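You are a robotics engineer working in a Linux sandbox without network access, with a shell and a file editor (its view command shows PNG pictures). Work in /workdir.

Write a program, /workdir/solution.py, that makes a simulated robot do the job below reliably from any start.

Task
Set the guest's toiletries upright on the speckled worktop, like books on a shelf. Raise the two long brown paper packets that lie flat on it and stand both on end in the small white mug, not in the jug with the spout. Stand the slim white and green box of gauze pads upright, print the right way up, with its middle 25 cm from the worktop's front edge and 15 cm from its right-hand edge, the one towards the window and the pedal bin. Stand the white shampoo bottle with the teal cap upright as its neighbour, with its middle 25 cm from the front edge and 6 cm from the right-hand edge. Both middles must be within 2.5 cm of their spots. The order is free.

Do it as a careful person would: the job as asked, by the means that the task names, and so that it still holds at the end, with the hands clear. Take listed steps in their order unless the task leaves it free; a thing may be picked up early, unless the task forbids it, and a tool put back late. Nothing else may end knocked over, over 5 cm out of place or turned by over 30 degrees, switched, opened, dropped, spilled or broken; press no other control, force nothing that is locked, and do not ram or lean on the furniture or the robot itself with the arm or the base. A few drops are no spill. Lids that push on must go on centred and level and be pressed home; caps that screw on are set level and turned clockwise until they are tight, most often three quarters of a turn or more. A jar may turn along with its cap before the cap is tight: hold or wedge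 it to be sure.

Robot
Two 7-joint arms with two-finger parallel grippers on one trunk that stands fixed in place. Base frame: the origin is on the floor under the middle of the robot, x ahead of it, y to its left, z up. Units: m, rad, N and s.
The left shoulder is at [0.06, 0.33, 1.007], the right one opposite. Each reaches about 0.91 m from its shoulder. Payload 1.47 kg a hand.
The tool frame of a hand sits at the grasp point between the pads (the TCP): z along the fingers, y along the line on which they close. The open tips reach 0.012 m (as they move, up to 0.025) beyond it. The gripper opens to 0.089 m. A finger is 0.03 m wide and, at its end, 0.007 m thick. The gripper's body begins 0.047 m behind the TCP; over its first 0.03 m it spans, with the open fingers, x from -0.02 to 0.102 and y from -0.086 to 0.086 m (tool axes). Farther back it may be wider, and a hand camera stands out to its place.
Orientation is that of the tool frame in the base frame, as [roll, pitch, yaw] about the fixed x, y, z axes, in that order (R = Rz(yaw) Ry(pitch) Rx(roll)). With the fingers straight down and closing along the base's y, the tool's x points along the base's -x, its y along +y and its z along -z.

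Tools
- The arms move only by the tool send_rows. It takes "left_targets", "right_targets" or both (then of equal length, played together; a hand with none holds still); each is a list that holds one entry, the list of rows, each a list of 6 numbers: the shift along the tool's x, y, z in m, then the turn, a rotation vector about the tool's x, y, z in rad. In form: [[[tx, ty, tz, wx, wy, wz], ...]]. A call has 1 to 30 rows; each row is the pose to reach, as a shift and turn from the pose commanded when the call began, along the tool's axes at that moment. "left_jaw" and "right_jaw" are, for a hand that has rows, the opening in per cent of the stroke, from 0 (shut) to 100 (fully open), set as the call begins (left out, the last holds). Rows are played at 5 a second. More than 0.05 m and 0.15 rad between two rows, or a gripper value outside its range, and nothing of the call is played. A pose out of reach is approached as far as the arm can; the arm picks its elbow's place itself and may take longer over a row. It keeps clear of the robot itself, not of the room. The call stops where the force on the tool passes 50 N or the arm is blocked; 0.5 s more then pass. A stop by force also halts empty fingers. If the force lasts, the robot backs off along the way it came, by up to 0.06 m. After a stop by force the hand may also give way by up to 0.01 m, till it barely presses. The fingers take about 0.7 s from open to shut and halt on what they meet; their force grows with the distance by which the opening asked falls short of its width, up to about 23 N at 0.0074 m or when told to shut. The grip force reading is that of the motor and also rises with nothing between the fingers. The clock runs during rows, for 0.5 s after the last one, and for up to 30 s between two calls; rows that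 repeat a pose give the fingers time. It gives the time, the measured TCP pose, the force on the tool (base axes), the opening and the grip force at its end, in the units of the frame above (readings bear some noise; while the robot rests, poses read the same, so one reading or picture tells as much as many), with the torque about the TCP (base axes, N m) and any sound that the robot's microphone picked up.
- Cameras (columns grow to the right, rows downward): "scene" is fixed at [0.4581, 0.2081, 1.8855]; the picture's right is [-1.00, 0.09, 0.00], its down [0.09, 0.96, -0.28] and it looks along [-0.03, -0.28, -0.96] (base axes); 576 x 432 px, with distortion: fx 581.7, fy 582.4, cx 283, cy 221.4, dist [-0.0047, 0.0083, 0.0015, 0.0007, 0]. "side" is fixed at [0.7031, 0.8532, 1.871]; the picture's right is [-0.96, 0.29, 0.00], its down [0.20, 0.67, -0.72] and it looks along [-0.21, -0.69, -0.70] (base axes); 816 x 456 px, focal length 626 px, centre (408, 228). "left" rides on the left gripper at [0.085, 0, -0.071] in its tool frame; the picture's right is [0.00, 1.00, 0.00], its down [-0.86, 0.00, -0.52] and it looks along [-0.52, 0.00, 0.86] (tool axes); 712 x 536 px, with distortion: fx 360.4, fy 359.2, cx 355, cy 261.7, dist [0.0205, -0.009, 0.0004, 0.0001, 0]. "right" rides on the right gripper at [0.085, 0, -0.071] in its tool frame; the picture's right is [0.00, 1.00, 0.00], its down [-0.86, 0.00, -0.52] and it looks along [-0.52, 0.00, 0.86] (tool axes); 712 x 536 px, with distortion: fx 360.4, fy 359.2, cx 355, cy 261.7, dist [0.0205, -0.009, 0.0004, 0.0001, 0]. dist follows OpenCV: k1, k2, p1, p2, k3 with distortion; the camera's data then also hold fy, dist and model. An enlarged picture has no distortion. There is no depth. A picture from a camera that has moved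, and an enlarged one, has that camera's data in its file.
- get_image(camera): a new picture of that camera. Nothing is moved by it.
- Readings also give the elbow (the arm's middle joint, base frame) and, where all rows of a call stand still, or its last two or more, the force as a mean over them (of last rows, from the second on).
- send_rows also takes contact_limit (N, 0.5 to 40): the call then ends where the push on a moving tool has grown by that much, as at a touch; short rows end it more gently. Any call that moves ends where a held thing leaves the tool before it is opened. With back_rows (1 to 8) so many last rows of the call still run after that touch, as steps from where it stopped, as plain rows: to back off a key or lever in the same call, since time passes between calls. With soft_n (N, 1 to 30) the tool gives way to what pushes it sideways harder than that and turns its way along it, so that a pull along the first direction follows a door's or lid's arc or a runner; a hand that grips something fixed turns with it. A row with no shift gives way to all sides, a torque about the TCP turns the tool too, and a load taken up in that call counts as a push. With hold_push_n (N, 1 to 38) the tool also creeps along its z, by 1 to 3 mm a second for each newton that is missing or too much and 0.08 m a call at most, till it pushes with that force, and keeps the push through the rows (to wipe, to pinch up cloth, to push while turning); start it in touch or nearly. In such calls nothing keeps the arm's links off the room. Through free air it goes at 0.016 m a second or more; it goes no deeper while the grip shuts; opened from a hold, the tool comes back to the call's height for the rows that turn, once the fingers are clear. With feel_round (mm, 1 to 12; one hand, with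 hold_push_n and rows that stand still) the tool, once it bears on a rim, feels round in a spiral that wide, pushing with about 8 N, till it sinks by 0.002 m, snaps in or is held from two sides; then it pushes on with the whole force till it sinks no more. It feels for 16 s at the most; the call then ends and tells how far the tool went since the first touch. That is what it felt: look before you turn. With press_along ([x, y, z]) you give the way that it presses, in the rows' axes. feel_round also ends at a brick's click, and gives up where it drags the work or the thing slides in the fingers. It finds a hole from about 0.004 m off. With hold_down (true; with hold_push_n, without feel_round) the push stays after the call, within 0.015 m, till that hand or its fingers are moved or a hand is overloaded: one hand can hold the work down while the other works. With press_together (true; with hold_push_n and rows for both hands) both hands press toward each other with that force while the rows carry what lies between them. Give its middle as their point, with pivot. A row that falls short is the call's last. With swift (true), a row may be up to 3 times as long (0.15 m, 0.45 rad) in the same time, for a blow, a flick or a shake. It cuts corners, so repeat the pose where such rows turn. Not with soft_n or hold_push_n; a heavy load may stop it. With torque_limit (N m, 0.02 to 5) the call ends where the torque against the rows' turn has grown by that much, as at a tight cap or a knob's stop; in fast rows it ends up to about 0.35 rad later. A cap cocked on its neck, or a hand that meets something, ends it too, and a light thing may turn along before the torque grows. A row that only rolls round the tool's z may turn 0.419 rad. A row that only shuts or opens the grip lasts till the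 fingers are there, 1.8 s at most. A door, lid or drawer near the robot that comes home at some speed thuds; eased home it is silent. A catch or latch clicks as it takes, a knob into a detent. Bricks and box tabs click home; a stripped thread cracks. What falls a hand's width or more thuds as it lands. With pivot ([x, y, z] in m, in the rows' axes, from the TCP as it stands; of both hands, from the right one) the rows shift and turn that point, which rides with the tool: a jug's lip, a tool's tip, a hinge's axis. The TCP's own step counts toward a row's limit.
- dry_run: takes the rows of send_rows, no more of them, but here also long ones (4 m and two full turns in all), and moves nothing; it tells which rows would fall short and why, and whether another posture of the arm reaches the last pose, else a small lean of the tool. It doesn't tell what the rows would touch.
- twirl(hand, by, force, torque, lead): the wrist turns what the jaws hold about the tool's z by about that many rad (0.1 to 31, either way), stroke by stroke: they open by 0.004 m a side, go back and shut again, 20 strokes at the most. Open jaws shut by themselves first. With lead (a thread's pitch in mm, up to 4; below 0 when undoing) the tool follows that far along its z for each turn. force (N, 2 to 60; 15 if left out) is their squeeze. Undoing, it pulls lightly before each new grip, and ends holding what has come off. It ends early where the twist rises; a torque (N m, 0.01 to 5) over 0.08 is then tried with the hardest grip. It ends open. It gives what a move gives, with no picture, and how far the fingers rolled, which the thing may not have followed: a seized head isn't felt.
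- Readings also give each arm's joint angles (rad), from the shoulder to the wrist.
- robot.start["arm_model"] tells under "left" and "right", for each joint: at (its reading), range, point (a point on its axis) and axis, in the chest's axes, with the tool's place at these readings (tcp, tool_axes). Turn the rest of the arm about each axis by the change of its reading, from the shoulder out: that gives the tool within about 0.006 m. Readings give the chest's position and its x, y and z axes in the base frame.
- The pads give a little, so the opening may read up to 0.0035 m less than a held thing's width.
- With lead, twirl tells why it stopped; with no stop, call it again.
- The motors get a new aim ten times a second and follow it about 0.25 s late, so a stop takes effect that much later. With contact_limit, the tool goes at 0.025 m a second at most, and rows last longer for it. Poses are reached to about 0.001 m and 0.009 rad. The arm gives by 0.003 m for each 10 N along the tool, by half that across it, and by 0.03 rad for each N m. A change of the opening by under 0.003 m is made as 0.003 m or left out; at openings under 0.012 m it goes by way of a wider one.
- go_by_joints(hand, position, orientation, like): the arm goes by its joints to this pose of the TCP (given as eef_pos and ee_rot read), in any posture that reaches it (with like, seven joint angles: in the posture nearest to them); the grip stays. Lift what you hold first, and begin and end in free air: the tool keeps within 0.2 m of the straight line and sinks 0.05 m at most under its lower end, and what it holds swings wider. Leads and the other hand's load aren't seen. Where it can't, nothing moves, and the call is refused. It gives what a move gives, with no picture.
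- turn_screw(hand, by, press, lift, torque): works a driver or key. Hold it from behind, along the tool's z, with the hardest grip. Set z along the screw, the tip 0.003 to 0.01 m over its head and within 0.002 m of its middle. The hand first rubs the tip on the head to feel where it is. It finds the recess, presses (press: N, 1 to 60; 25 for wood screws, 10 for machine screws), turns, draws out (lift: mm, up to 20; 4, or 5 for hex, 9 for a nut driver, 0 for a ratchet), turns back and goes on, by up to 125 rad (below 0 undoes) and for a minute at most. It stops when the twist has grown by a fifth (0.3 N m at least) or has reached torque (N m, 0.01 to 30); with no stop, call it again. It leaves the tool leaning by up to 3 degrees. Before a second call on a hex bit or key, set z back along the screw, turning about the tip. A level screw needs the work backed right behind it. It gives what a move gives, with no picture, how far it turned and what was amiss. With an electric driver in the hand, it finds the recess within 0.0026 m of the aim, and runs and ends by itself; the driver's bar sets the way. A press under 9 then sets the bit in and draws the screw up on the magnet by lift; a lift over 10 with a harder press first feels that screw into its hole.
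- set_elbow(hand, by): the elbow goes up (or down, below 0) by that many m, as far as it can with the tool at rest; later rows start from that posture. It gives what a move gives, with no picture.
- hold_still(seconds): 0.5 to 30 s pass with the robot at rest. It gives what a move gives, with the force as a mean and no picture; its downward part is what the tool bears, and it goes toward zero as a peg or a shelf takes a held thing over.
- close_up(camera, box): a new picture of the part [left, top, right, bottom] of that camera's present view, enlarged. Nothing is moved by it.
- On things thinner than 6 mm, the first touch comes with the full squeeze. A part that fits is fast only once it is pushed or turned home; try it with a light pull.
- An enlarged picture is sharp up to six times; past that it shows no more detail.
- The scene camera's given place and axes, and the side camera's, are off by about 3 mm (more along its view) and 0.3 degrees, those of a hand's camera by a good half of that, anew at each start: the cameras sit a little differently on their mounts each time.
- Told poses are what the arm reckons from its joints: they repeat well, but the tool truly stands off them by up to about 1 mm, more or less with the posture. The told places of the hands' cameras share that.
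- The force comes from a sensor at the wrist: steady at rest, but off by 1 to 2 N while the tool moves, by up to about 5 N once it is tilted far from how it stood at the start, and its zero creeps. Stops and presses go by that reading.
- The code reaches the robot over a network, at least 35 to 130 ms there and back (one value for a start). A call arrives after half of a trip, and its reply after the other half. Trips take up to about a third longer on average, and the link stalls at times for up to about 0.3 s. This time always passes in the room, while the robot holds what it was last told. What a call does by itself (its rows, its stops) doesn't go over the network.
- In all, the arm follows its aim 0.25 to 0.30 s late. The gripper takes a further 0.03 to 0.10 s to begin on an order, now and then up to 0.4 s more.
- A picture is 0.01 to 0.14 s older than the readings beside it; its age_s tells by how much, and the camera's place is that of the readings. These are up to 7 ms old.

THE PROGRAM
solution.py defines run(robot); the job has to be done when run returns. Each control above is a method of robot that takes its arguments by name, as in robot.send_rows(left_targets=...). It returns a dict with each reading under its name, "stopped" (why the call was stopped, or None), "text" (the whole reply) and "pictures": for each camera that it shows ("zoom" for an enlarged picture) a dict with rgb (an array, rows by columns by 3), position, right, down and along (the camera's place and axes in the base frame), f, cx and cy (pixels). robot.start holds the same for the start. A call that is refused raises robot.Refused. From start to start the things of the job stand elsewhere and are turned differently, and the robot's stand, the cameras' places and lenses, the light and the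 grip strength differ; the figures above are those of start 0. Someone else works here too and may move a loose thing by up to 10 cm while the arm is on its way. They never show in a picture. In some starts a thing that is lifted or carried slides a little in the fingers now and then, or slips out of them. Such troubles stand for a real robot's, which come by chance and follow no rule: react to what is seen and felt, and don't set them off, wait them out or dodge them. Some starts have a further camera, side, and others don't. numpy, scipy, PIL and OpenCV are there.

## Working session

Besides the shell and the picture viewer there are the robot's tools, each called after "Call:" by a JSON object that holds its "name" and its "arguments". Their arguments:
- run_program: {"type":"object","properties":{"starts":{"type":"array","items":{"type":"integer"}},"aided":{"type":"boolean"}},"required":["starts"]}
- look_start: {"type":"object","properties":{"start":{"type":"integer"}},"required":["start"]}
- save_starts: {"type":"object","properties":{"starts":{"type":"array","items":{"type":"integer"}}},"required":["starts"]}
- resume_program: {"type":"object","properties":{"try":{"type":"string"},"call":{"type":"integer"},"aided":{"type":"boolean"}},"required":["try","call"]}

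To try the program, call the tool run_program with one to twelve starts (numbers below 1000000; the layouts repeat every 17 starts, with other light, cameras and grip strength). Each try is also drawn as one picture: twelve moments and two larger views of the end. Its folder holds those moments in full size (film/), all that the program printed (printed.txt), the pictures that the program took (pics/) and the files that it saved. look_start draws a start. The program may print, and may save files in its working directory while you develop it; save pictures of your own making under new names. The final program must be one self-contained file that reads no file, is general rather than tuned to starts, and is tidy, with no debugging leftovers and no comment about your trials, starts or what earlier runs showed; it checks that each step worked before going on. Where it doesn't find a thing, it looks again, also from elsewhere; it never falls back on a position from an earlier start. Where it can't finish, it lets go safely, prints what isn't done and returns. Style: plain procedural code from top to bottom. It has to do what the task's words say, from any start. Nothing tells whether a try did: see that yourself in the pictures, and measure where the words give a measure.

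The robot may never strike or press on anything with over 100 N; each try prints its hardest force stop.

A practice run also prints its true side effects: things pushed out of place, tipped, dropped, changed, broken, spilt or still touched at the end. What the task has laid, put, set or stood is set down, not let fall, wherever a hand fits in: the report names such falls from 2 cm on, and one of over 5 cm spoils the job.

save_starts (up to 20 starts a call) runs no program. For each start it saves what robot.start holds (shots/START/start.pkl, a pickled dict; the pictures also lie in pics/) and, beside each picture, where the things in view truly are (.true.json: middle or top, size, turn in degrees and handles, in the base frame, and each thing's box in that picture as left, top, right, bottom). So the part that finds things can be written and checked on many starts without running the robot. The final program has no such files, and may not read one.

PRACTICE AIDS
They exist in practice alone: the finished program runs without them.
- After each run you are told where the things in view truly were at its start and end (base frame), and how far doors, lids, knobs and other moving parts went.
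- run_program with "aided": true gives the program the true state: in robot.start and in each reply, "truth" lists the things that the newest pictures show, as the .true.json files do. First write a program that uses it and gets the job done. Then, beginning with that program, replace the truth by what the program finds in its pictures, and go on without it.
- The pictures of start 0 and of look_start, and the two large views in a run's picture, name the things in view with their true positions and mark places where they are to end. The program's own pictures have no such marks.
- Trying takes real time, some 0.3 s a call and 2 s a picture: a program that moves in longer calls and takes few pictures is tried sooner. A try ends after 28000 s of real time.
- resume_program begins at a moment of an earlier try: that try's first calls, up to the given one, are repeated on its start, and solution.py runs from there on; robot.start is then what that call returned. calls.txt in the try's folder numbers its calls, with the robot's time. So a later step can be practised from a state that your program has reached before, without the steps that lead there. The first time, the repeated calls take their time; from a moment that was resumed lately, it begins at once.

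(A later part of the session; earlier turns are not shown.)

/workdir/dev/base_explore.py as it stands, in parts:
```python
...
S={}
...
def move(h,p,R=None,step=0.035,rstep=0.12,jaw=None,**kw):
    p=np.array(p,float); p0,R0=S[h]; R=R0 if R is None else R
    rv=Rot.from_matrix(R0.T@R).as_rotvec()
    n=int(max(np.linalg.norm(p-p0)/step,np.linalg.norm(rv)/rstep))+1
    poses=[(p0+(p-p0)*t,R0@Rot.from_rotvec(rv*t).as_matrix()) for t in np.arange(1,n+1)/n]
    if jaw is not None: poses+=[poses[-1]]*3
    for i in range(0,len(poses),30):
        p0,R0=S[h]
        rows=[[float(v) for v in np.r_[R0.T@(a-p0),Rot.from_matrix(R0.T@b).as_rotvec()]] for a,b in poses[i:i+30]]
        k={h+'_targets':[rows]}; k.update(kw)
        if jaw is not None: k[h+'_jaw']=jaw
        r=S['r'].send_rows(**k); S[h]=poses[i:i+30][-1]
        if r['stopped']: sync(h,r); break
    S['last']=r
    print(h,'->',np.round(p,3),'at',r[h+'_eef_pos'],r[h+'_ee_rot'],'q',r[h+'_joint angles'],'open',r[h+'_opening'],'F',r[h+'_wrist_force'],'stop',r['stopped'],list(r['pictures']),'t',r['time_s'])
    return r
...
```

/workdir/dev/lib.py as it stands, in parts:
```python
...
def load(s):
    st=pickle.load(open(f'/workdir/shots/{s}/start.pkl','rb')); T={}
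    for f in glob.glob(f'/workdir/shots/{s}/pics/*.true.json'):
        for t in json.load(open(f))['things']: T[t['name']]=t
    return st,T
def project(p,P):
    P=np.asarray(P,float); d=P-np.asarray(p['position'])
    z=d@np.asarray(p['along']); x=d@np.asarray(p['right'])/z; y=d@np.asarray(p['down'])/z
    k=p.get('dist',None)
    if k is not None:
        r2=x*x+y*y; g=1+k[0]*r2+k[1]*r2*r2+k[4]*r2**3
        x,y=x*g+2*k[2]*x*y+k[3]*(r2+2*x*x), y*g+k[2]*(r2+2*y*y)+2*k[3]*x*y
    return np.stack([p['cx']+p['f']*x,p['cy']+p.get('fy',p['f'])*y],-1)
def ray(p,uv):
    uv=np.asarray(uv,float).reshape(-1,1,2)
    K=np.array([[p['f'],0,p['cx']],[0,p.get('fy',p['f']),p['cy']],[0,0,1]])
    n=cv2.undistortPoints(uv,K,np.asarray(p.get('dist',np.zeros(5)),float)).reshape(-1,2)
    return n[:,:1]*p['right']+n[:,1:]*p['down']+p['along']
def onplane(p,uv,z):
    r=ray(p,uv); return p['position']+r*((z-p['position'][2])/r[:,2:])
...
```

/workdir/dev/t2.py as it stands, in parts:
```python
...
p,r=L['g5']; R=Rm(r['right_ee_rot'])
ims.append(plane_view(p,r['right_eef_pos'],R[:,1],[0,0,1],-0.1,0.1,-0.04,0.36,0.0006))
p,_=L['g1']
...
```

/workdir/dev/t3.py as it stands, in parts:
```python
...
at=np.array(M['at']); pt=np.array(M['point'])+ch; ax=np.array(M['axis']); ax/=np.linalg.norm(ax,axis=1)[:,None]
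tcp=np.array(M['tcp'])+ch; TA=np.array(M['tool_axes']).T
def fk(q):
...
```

View /workdir/dev/v.png

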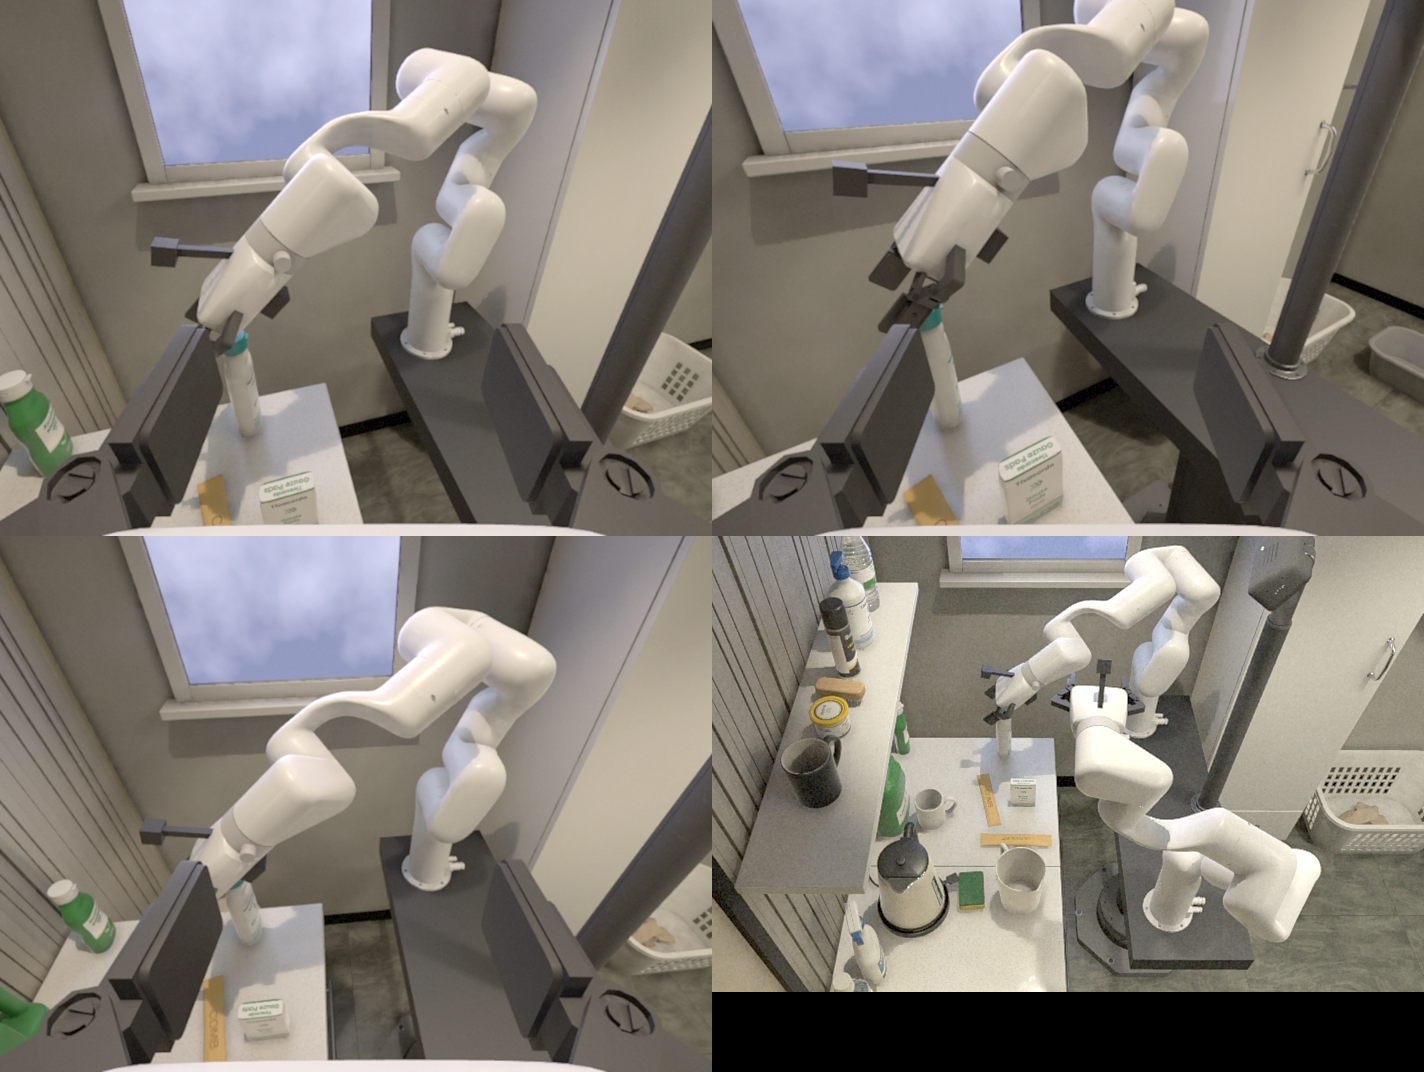

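```bash
cd /workdir/dev; cat > t5.py <<'E'
from lib import *
np.set_printoptions(precision=3,suppress=True)
L={n:(p,r) for n,p,r in pickle.load(open('../runs/006_start12/log.pkl','rb'))}
def tri(obs,dims=3):
    A=np.zeros((dims,dims));b=np.zeros(dims)
    for n,uv in obs:
        p=L[n][0]; r=ray(p,[uv])[0][:dims]; r/=np.linalg.norm(r); M=np.eye(dims)-np.outer(r,r); A+=M; b+=M@p['position'][:dims]
    return np.linalg.solve(A,b)
print('sill',tri([('a',(133,189)),('b',(32,162)),('c',(160,173)),('s',(332,38))]))
print('wall/cupboard',tri([('a',(497,0)),('a',(491,70)),('c',(567,0)),('c',(532,95))],2))
print('cupboard edge',tri([('a',(617,0)),('a',(527,328)),('b',(550,0)),('b',(481,298)),('c',(700,0)),('c',(545,320))],2))
print('mast',tri([('b',(570,368)),('s',(599,269))]))
print('platform corner',tri([('a',(371,318)),('b',(338,291)),('c',(380,304))]))
print('skirting',onplane(L['a'][0],[[345,447],[400,433]],0), onplane(L['c'][0],[[330,393],[388,386]],0))
print('mast head',L['s'][0]['position'], ray(L['s'][0],[[660,60]]))
st,T=load(12); M=st['arm_model']['right']; ch=np.array(st['chest position'])
at=np.array(M['at']); pt=np.array(M['point'])+ch; ax=np.array(M['axis']); ax/=np.linalg.norm(ax,axis=1)[:,None]
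def links(q):
    R=np.eye(3); t=np.zeros(3); out=[]
    for i in range(7):
        r=Rot.from_rotvec(ax[i]*(q[i]-at[i])).as_matrix(); t=R@(pt[i]-r@pt[i])+t; R=R@r; out.append((R,t))
    return out
Z=links(np.zeros(7))
# spheres at zero pose relative to shoulder: link, xyz, r
SP=[(0,(0,0,-0.2),.05),(0,(0,0,-0.1),.05),(0,(0,0,0),.06),(1,(0,.06,0),.06),(1,(0,.065,.06),.055),(1,(0,.03,.12),.06),(1,(0,0,.18),.055),(2,(0.02,0,.25),.06),(2,(.052,0,.293),.058),
(3,(.052,-.075,.293),.058),(3,(0.015,-.075,.33),.055),(3,(-.025,-.07,.37),.055),(3,(-.025,-.03,.42),.055),(3,(-.025,0,.46),.048),(4,(-.025,0,.52),.045),(4,(-.025,-.035,.56),.04),(4,(-.025,-.062,.6),.038),(4,(-.025,-.055,.635),.042),(5,(-.025,0,.635),.05),(5,(-.06,0,.65),.05),(5,(-.101,0,.63),.043),(5,(-.101,0,.68),.043),(5,(-.101,0,.72),.043)]
q=np.array([-0.068, -0.333, 0.567, 2.386, -0.525, 0.394, 0.956]); K=links(q)
def centres(K):
    C=[]
    for l,c,r in SP:
        c0=np.array(c)+pt[0]; R0,t0=Z[l]; R,t=K[l]; C.append(R@(R0.T@(c0-t0))+t)
    return np.array(C)
ims=[]
for n in('a','c','s'):
    p=L[n][0]; im=(255*np.clip(p['rgb']/200.,0,1)**0.6).astype('uint8')[:,:,::-1].copy()
    for c,(l,_,r) in zip(centres(K),SP):
        u=project(p,c); cv2.circle(im,(int(u[0]),int(u[1])),int(p['f']*r/((c-p['position'])@p['along'])),[(0,0,255),(0,200,0),(255,0,0)][l%3],1)
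    im=im[0:330,200:620] if n!='s' else cv2.resize(im[0:220,370:650],(420,330))
    ims.append(im)
cv2.imwrite('v.png',cv2.resize(np.hstack(ims),None,fx=1.3,fy=1.3))
R_=np.array([s[2] for s in SP])
for q in([1.035,-0.84,-0.73,2.313,0.002,0.909,-0.586],[0.51,-0.942,0.197,2.829,-0.068,0.346,0.323]):
    C=centres(links(np.array(q))); print('min x',(C[:,0]-R_).min(),C[np.argmin(C[:,0]-R_)],'min y',(C[:,1]-R_).min(),C[np.argmin(C[:,1]-R_)])
E
python3 t5.py
```

```text
sill [ 0.692 -0.609  1.105]
wall/cupboard [-0.373 -0.904]
cupboard edge [-0.213 -0.303]
mast [-0.108 -0.003  0.735]
platform corner [ 0.167 -0.449  0.751]
skirting [[ 0.209 -0.608  0.   ]
 [-0.028 -0.609  0.   ]] [[ 0.336 -0.622  0.   ]
 [ 0.07  -0.631  0.   ]]
mast head [0.448 1.078 2.229] [[-0.4   -0.846 -0.598]]
min x -0.07856919489628617 [-0.019 -0.488  1.185] min y -0.6284996910918429 [ 0.023 -0.57   1.195]
min x -0.18369790579554762 [-0.126 -0.422  1.22 ] min y -0.5397988464961682 [-0.082 -0.482  1.233]
```

View /workdir/dev/v.png

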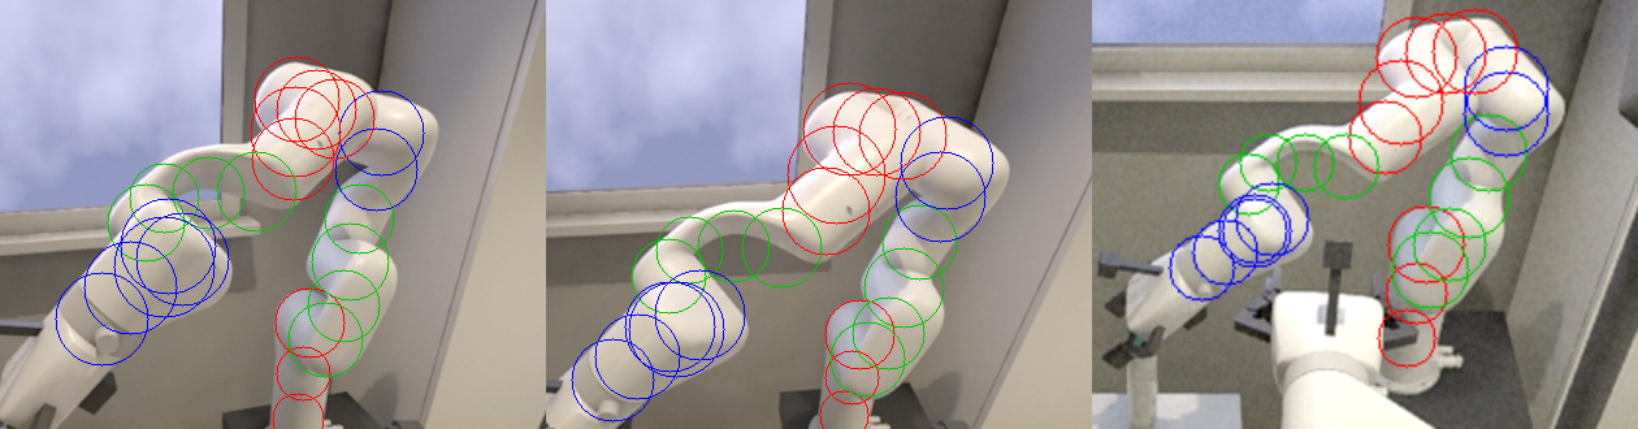

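```bash
mkdir -p /workdir/src; cd /workdir/src; cat > p1_base.py <<'E'
"""Stand two packets in the mug, and the gauze box and the shampoo bottle on their spots.

The program looks the worktop over with the hand cameras, plans one move with a model of the arms
and the room, carries it out with further looks on the way, and repeats until all is in place.

Poses are 4 x 4 matrices in the base frame. A thing's frame sits at its middle, with x across its
wide side (or towards its handle), y across its thin side and z along its height. The worktop's
frame sits on its front right corner, with x towards the wall and y to the left.
"""
import itertools

import cv2
import numpy as np
from scipy.spatial.transform import Rotation

X, Y, Z = np.eye(3)
HANDS = ("left", "right")
PACKETS = ("packet 1", "packet 2")
STROKE = 0.0888

WORKTOP_HEIGHT, WORKTOP_WIDTH, WORKTOP_DEPTH = 0.77, 0.46, 0.546
SPOTS = {"box": (0.25, 0.15), "bottle": (0.25, 0.06)}
SIZE = {"packet": (0.039, 0.011, 0.1925), "box": (0.072, 0.026, 0.105), "bottle": (0.076, 0.044, 0.205),
        "mug": (0.078, 0.078, 0.095), "jug": (0.12, 0.12, 0.145)}
MUG_BORE, MUG_FLOOR = 0.035, 0.007

# Solids are given as x from, x to, y from, y to, z from, z to and the radius of the upright edges.
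SOLIDS = {
    "packet": [(-0.0195, 0.0195, -0.006, 0.006, -0.097, 0.097, 0)],
    "box": [(-0.036, 0.036, -0.014, 0.014, -0.053, 0.053, 0)],
    "bottle": [(-0.038, 0.038, -0.022, 0.022, -0.103, 0.06, 0.018), (-0.021, 0.021, -0.025, 0.025, 0.06, 0.103, 0.02)],
    "mug": [(-0.039, 0.039, -0.039, 0.039, -0.048, 0.048, 0.039), (0.03, 0.078, -0.008, 0.008, -0.03, 0.04, 0)],
    "jug": [(-0.06, 0.06, -0.06, 0.06, -0.073, 0.073, 0.06), (0.05, 0.092, -0.009, 0.009, -0.05, 0.065, 0),
            (-0.075, -0.04, -0.02, 0.02, 0.03, 0.073, 0.015)],
}
FURNITURE = [(0, 0.55, 0, 1.0, -0.8, 0, 0)]
KEEP_OUT = [
    (0.42, 0.6, 0, 0.5, 0, 0.3, 0),           # back strip of the worktop, where other bottles are kept
    (0.26, 0.6, 0.46, 1.0, 0, 0.25, 0.06),    # kettle corner of the next unit
    (0.34, 0.41, 0.425, 0.5, 0, 0.25, 0.02),  # kettle handle
    (0.16, 0.3, 0.47, 0.7, 0, 0.04, 0),       # sponge
    (0.34, 0.6, 0.04, 0.9, 0.565, 1.2, 0),    # shelf
    (0.54, 1.0, -1, 2, -1, 2, 0),             # back wall
    (-2, 1, -1, -0.39, -1, 2, 0),             # window wall
    (-0.33, 0.38, -1, -0.35, 0.29, 0.35, 0),  # window sill
    (-1.5, -0.54, -1, -0.04, -1, 2, 0),       # tall cupboard
]
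STAND = [(-0.17, 0.17, -0.45, 0.45, 0.6, 0.75, 0), (-0.15, -0.07, -0.04, 0.04, 0.7, 2.0, 0.04),
         (-0.2, 0.02, -0.1, 0.1, 1.5, 2.0, 0.05)]

# Spheres round an arm that points straight up: link, centre from the shoulder, radius.
ARM_SPHERES = [
    (0, 0, 0, -0.2, 0.05), (0, 0, 0, -0.1, 0.05), (0, 0, 0, 0, 0.06),
    (1, 0, 0.075, 0, 0.06), (1, 0, 0.075, 0.06, 0.055), (1, 0, 0.03, 0.12, 0.06), (1, 0, 0, 0.18, 0.055),
    (2, 0.02, 0.01, 0.25, 0.06), (2, 0.052, 0.04, 0.293, 0.06), (2, 0.052, -0.02, 0.293, 0.06),
    (3, 0.052, -0.085, 0.293, 0.06), (3, 0.015, -0.08, 0.33, 0.056), (3, -0.025, -0.07, 0.37, 0.056),
    (3, -0.025, -0.03, 0.42, 0.056), (3, -0.025, 0, 0.46, 0.05), (4, -0.025, 0, 0.515, 0.048),
    (4, -0.025, -0.045, 0.555, 0.04), (4, -0.025, -0.07, 0.595, 0.038), (4, -0.025, -0.062, 0.635, 0.044),
    (5, -0.025, -0.015, 0.635, 0.046), (5, -0.025, 0.03, 0.635, 0.048), (5, -0.062, 0.01, 0.655, 0.05),
    (5, -0.101, 0, 0.625, 0.044), (5, -0.101, 0, 0.67, 0.044), (5, -0.101, 0, 0.715, 0.046),
]


# ---------------------------------------------------------------- geometry

def kind_of(name):
    return name.split()[0]


def unit(v):
    return v / np.maximum(np.linalg.norm(v, axis=-1, keepdims=True), 1e-9)


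def heading(angle):
    return np.stack([np.cos(angle), np.sin(angle), np.zeros_like(angle, float)], -1)


def turn(vector):
    return Rotation.from_rotvec(vector).as_matrix()


def axes(z, x):
    """Rotation with the given z axis, and its x axis as near to x as can be."""
    z = unit(np.asarray(z, float))
    x = unit(x - z * np.sum(x * z, -1, keepdims=True))
    return np.stack([x, np.cross(z, x), np.broadcast_to(z, x.shape)], -1)


def pose(place, rotation=np.eye(3)):
    place, rotation = np.asarray(place, float), np.asarray(rotation)
    T = np.zeros(np.broadcast_shapes(place.shape[:-1], rotation.shape[:-2]) + (4, 4))
    T[..., :3, :3], T[..., :3, 3], T[..., 3, 3] = rotation, place, 1
    return T


def shifted(T, by):
    return pose(T[:3, 3] + by, T[:3, :3])


def at_height(T, z):
    return shifted(T, (z - T[2, 3]) * Z)


def apply(T, points):
    """Points (n x 3) under one pose or many."""
    return np.asarray(points) @ np.swapaxes(T[..., :3, :3], -1, -2) + T[..., None, :3, 3]


def local(T, points):
    return (points - T[:3, 3]) @ T[:3, :3]


def apart(A, B):
    """Distance and angle between two poses."""
    return np.linalg.norm(A[:3, 3] - B[:3, 3]), Rotation.from_matrix(A[:3, :3].T @ B[:3, :3]).magnitude()


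def grid(*ranges):
    return np.stack(np.meshgrid(*ranges, indexing="ij"), -1).reshape(-1, len(ranges)).astype(float)


def line(A, B, step=0.025, long_way=False):
    """Poses in even steps from just after A up to B."""
    spin = Rotation.from_matrix(A[:3, :3].T @ B[:3, :3]).as_rotvec()
    if long_way:
        spin = spin - 2 * np.pi * unit(spin)
    shift = B[:3, 3] - A[:3, 3]
    count = int(max(np.linalg.norm(shift) / step, np.linalg.norm(spin) / 0.1)) + 1
    share = np.arange(1, count + 1)[:, None] / count
    return pose(A[:3, 3] + share * shift, A[:3, :3] @ turn(share * spin))


def through(corners, step=0.025):
    return np.concatenate([line(A, B, step) for A, B in zip(corners, corners[1:])])


def gaps(points, radii, solids):
    """Distance from each sphere to the nearest of the solids, a list of (frame, solid)."""
    nearest = np.full(points.shape[:-1], 1.0)
    for frame, solid in solids:
        low, high, rounding = np.array(solid[0:6:2]), np.array(solid[1:6:2]), solid[6]
        out = np.abs(local(frame, points) - (low + high) / 2) - (high - low) / 2
        a, b, c = out[..., 0] + rounding, out[..., 1] + rounding, out[..., 2]
        side = np.hypot(np.maximum(a, 0), np.maximum(b, 0)) + np.minimum(np.maximum(a, b), 0) - rounding
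        whole = np.hypot(np.maximum(side, 0), np.maximum(c, 0)) + np.minimum(np.maximum(side, c), 0)
        nearest = np.minimum(nearest, whole)
    return nearest - radii


def gap_along(poses, spheres, solids):
    """Least distance to the solids of spheres (n x 4) that ride on the poses."""
    return gaps(apply(poses, spheres[:, :3]), spheres[:, 3], solids).min()


def thing_spheres(name):
    """Spheres that fill a thing."""
    wide, thin, tall = SIZE[kind_of(name)]
    radius = thin / 2
    across, along = wide / 2 - radius, tall / 2 - min(radius, 0.02)
    centres = grid(np.linspace(-across, across, 3), [0], np.linspace(-along, along, int(tall / 0.018)))
    return np.c_[centres, np.full(len(centres), radius)]


# ---------------------------------------------------------------- model of the robot

def tip_reach(opening):
    """How far the finger tips stand beyond the TCP; they swing forward as they shut."""
    return np.sqrt(0.055 ** 2 - (opening / 2 - 0.009) ** 2) - 0.03


def finger_spheres(opening):
    tip = tip_reach(opening)
    return np.array([(x, side * (opening / 2 + out), tip - back, out) for side in (-1, 1) for x in (-0.01, 0, 0.01)
                     for back, out in ((0.004, 0.005), (0.014, 0.006), (0.025, 0.0075), (0.036, 0.008))])


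def palm_spheres(opening):
    """The gripper without its fingers: links, body, camera and the box on its back."""
    tip, half = tip_reach(opening), opening / 2
    spheres = [(x, side * (half + out), tip - back, 0.011) for side in (-1, 1) for x in (-0.006, 0.006)
               for out, back in ((0.014, 0.045), (0.023, 0.062), (0.032, 0.08))]
    spheres += [(x, y, -0.062, 0.019) for x in (-0.005, 0.016) for y in (-0.037, -0.012, 0.012, 0.037)]
    spheres += [(x, y, z, radius) for x, z, radius in ((0.003, -0.085, 0.033), (0, -0.12, 0.039))
                for y in (-0.024, 0, 0.024)]
    spheres += [(-0.043, y, z, 0.018) for y in (-0.009, 0.009) for z in (-0.09, -0.11)]
    spheres += [(0.092, 0, -0.083, 0.021), (0.068, 0, -0.1, 0.012), (0.048, 0, -0.113, 0.012), (0, 0, -0.168, 0.054)]
    return np.array(spheres)


def hand_spheres(opening):
    return np.vstack([finger_spheres(opening), palm_spheres(opening)])


def make_arm(start, hand):
    model = start["arm_model"][hand]
    chest = pose(start["chest position"], np.array(start["chest axes"]).T)
    points, along = apply(chest, model["point"]), unit(np.array(model["axis"]) @ chest[:3, :3].T)
    twist = np.zeros((7, 4, 4))
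    twist[:, :3, :3] = np.cross(np.eye(3), along[:, None])
    twist[:, :3, 3] = np.cross(points, along)
    limits = np.array(model["range"]) + (0.15, -0.15)
    limits[3], limits[5] = (0.5, 2.7), (-0.9, 2.5)
    arm = {"at": np.array(model["at"]), "twist": twist, "twist2": twist @ twist, "points": points, "along": along,
           "limits": limits, "tool": chest @ pose(model["tcp"], axes(model["tool_axes"][2], model["tool_axes"][0]))}
    table = np.array(ARM_SPHERES)
    arm["link"], arm["radii"] = table[:, 0].astype(int), table[:, 4]
    upright = np.linalg.inv(links(arm, np.zeros(7)))[arm["link"]]
    arm["centres"] = np.einsum("nij,nj->ni", upright, np.c_[table[:, 1:4] + points[0], np.ones(len(table))])
    return arm


def links(arm, joints):
    """How each link has moved from where the arm's model shows it."""
    angle = (joints - arm["at"])[..., None, None]
    moves = np.eye(4) + np.sin(angle) * arm["twist"] + (1 - np.cos(angle)) * arm["twist2"]
    for i in range(1, 7):
        moves[..., i, :, :] = moves[..., i - 1, :, :] @ moves[..., i, :, :]
    return moves


def tool_at(arm, joints):
    return links(arm, joints)[..., 6, :, :] @ arm["tool"]


def arm_centres(arm, joints):
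    return np.einsum("...nij,nj->...ni", links(arm, joints)[..., arm["link"], :3, :], arm["centres"])


def step_towards(arm, joints, goal):
    """The least joint motion towards a tool pose, as the arm itself would choose it, and the miss before it."""
    moves = links(arm, joints)
    tool = moves[6] @ arm["tool"]
    along = np.einsum("nij,nj->ni", moves[:, :3, :3], arm["along"])
    points = np.einsum("nij,nj->ni", moves[:, :3, :3], arm["points"]) + moves[:, :3, 3]
    jacobian = np.vstack([np.cross(along, tool[:3, 3] - points).T, along.T])
    miss = np.r_[goal[:3, 3] - tool[:3, 3], cv2.Rodrigues(goal[:3, :3] @ tool[:3, :3].T)[0].ravel()]
    step = jacobian.T @ np.linalg.solve(jacobian @ jacobian.T + 1e-5 * np.eye(6), miss)
    return step, np.linalg.norm(miss)


def follow(arm, joints, path):
    """The joint angles along a path, or None if the arm cannot follow it smoothly."""
    trail = []
    for goal in path:
        before = joints
        for _ in range(2):
            step, miss = step_towards(arm, joints, goal)
            joints = joints + step
        if miss > 0.03 or np.abs(joints - before).max() > 0.3 or not within_limits(arm, joints, before):
            return None
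        trail.append(joints)
    return np.array(trail)


def within_limits(arm, joints, before=None):
    """Whether the joints are within their limits, or at least on their way back from before."""
    low, high = arm["limits"].T
    if before is not None:
        low, high = np.minimum(low, before - 0.01), np.maximum(high, before + 0.01)
    return bool(np.all((joints >= low) & (joints <= high)))


def postures(arm, goal):
    """Joint angles that reach a tool pose, with the elbow upright and swung to either side."""
    wrist = goal[:3, 3] - 0.25 * goal[:3, 2] - arm["points"][0]
    facing = np.arctan2(wrist[1], wrist[0]) * np.sign(arm["along"][0, 2])
    found = []
    for swing in (0, -0.7, 0.7, -1.3, 1.3):
        joints = np.array([facing - swing, 0.1, swing, 1.8, 0, 1.0, 0])
        roll = tool_at(arm, joints)[:3, :3].T @ goal[:3, 0]
        joints[6] = np.arctan2(roll[1], roll[0]) * np.sign(arm["along"][6] @ arm["tool"][:3, 2])
        for _ in range(25):
            step, miss = step_towards(arm, joints, goal)
            joints = joints + step * min(1, 0.4 / (np.abs(step).max() + 1e-9))
            if miss < 1e-4:
                break
        joints[6] = (joints[6] + np.pi) % (2 * np.pi) - np.pi
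        if miss < 1e-3 and within_limits(arm, joints) and all(np.abs(joints - q).max() > 0.25 for q in found):
            found.append(joints)
    return found


def robot_spheres(S, hand):
    """Spheres round an arm and its hand as they stand now."""
    arm, palm = S["arm"][hand], hand_spheres(S["now"][hand + "_opening"])
    return np.vstack([np.c_[arm_centres(arm, joints_of(S, hand)), arm["radii"]],
                      np.c_[apply(tool_of(S, hand), palm[:, :3]), palm[:, 3]]])


def joints_of(S, hand):
    return np.array(S["now"][hand + "_joint angles"])


def tool_of(S, hand):
    return pose(S["now"][hand + "_eef_pos"], Rotation.from_euler("xyz", S["now"][hand + "_ee_rot"]).as_matrix())

E
cd /workdir/dev; cat > t6.py <<'E'
import sys; sys.path.insert(0,'../src')
from lib import *
import p1_base as B
ims=[]
for s,c in((12,'side'),(0,'side'),(0,'scene'),(11,'scene')):
    st,T=load(s); S={'now':st,'arm':{h:B.make_arm(st,h) for h in B.HANDS}}
    p=st['pictures'][c]; im=(255*(p['rgb']/255.)**0.7).astype('uint8')[:,:,::-1].copy()
    for h in B.HANDS:
        for q in B.robot_spheres(S,h):
            u=project(p,q[:3]); cv2.circle(im,(int(u[0]),int(u[1])),int(p['f']*q[3]/((q[:3]-p['position'])@p['along'])),(0,0,255),1)
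    ims.append(im[:432,-576:])
cv2.imwrite('v.png',np.vstack([np.hstack(ims[:2]),np.hstack(ims[2:])]))
np.set_printoptions(precision=2,suppress=True)
for h in B.HANDS:
    for q in B.postures(S['arm'][h],B.pose([0.5,0,1.0],B.axes([1,0,-1],B.X))): print(h,q)
E
python3 t6.py
```

```text
left [ 0.8  -0.04 -0.04  2.21 -1.03  0.61  1.54]
left [ 1.52 -0.06 -0.74  2.21 -1.07  0.64  1.56]
left [-0.07 -0.07  0.82  2.22 -0.97  0.57  1.5 ]
left [ 1.93 -0.1  -1.13  2.2  -1.12  0.69  1.58]
left [-0.77 -0.59  1.44  2.3   0.11  0.33  0.74]
right [ 0.8  -0.04 -0.04  2.21 -1.03  0.61  1.54]
right [ 1.52 -0.06 -0.74  2.21 -1.07  0.64  1.56]
right [-0.06 -0.07  0.81  2.22 -0.97  0.57  1.5 ]
right [ 1.93 -0.1  -1.13  2.2  -1.12  0.68  1.58]
right [-0.77 -0.59  1.45  2.3   0.11  0.33  0.74]
```

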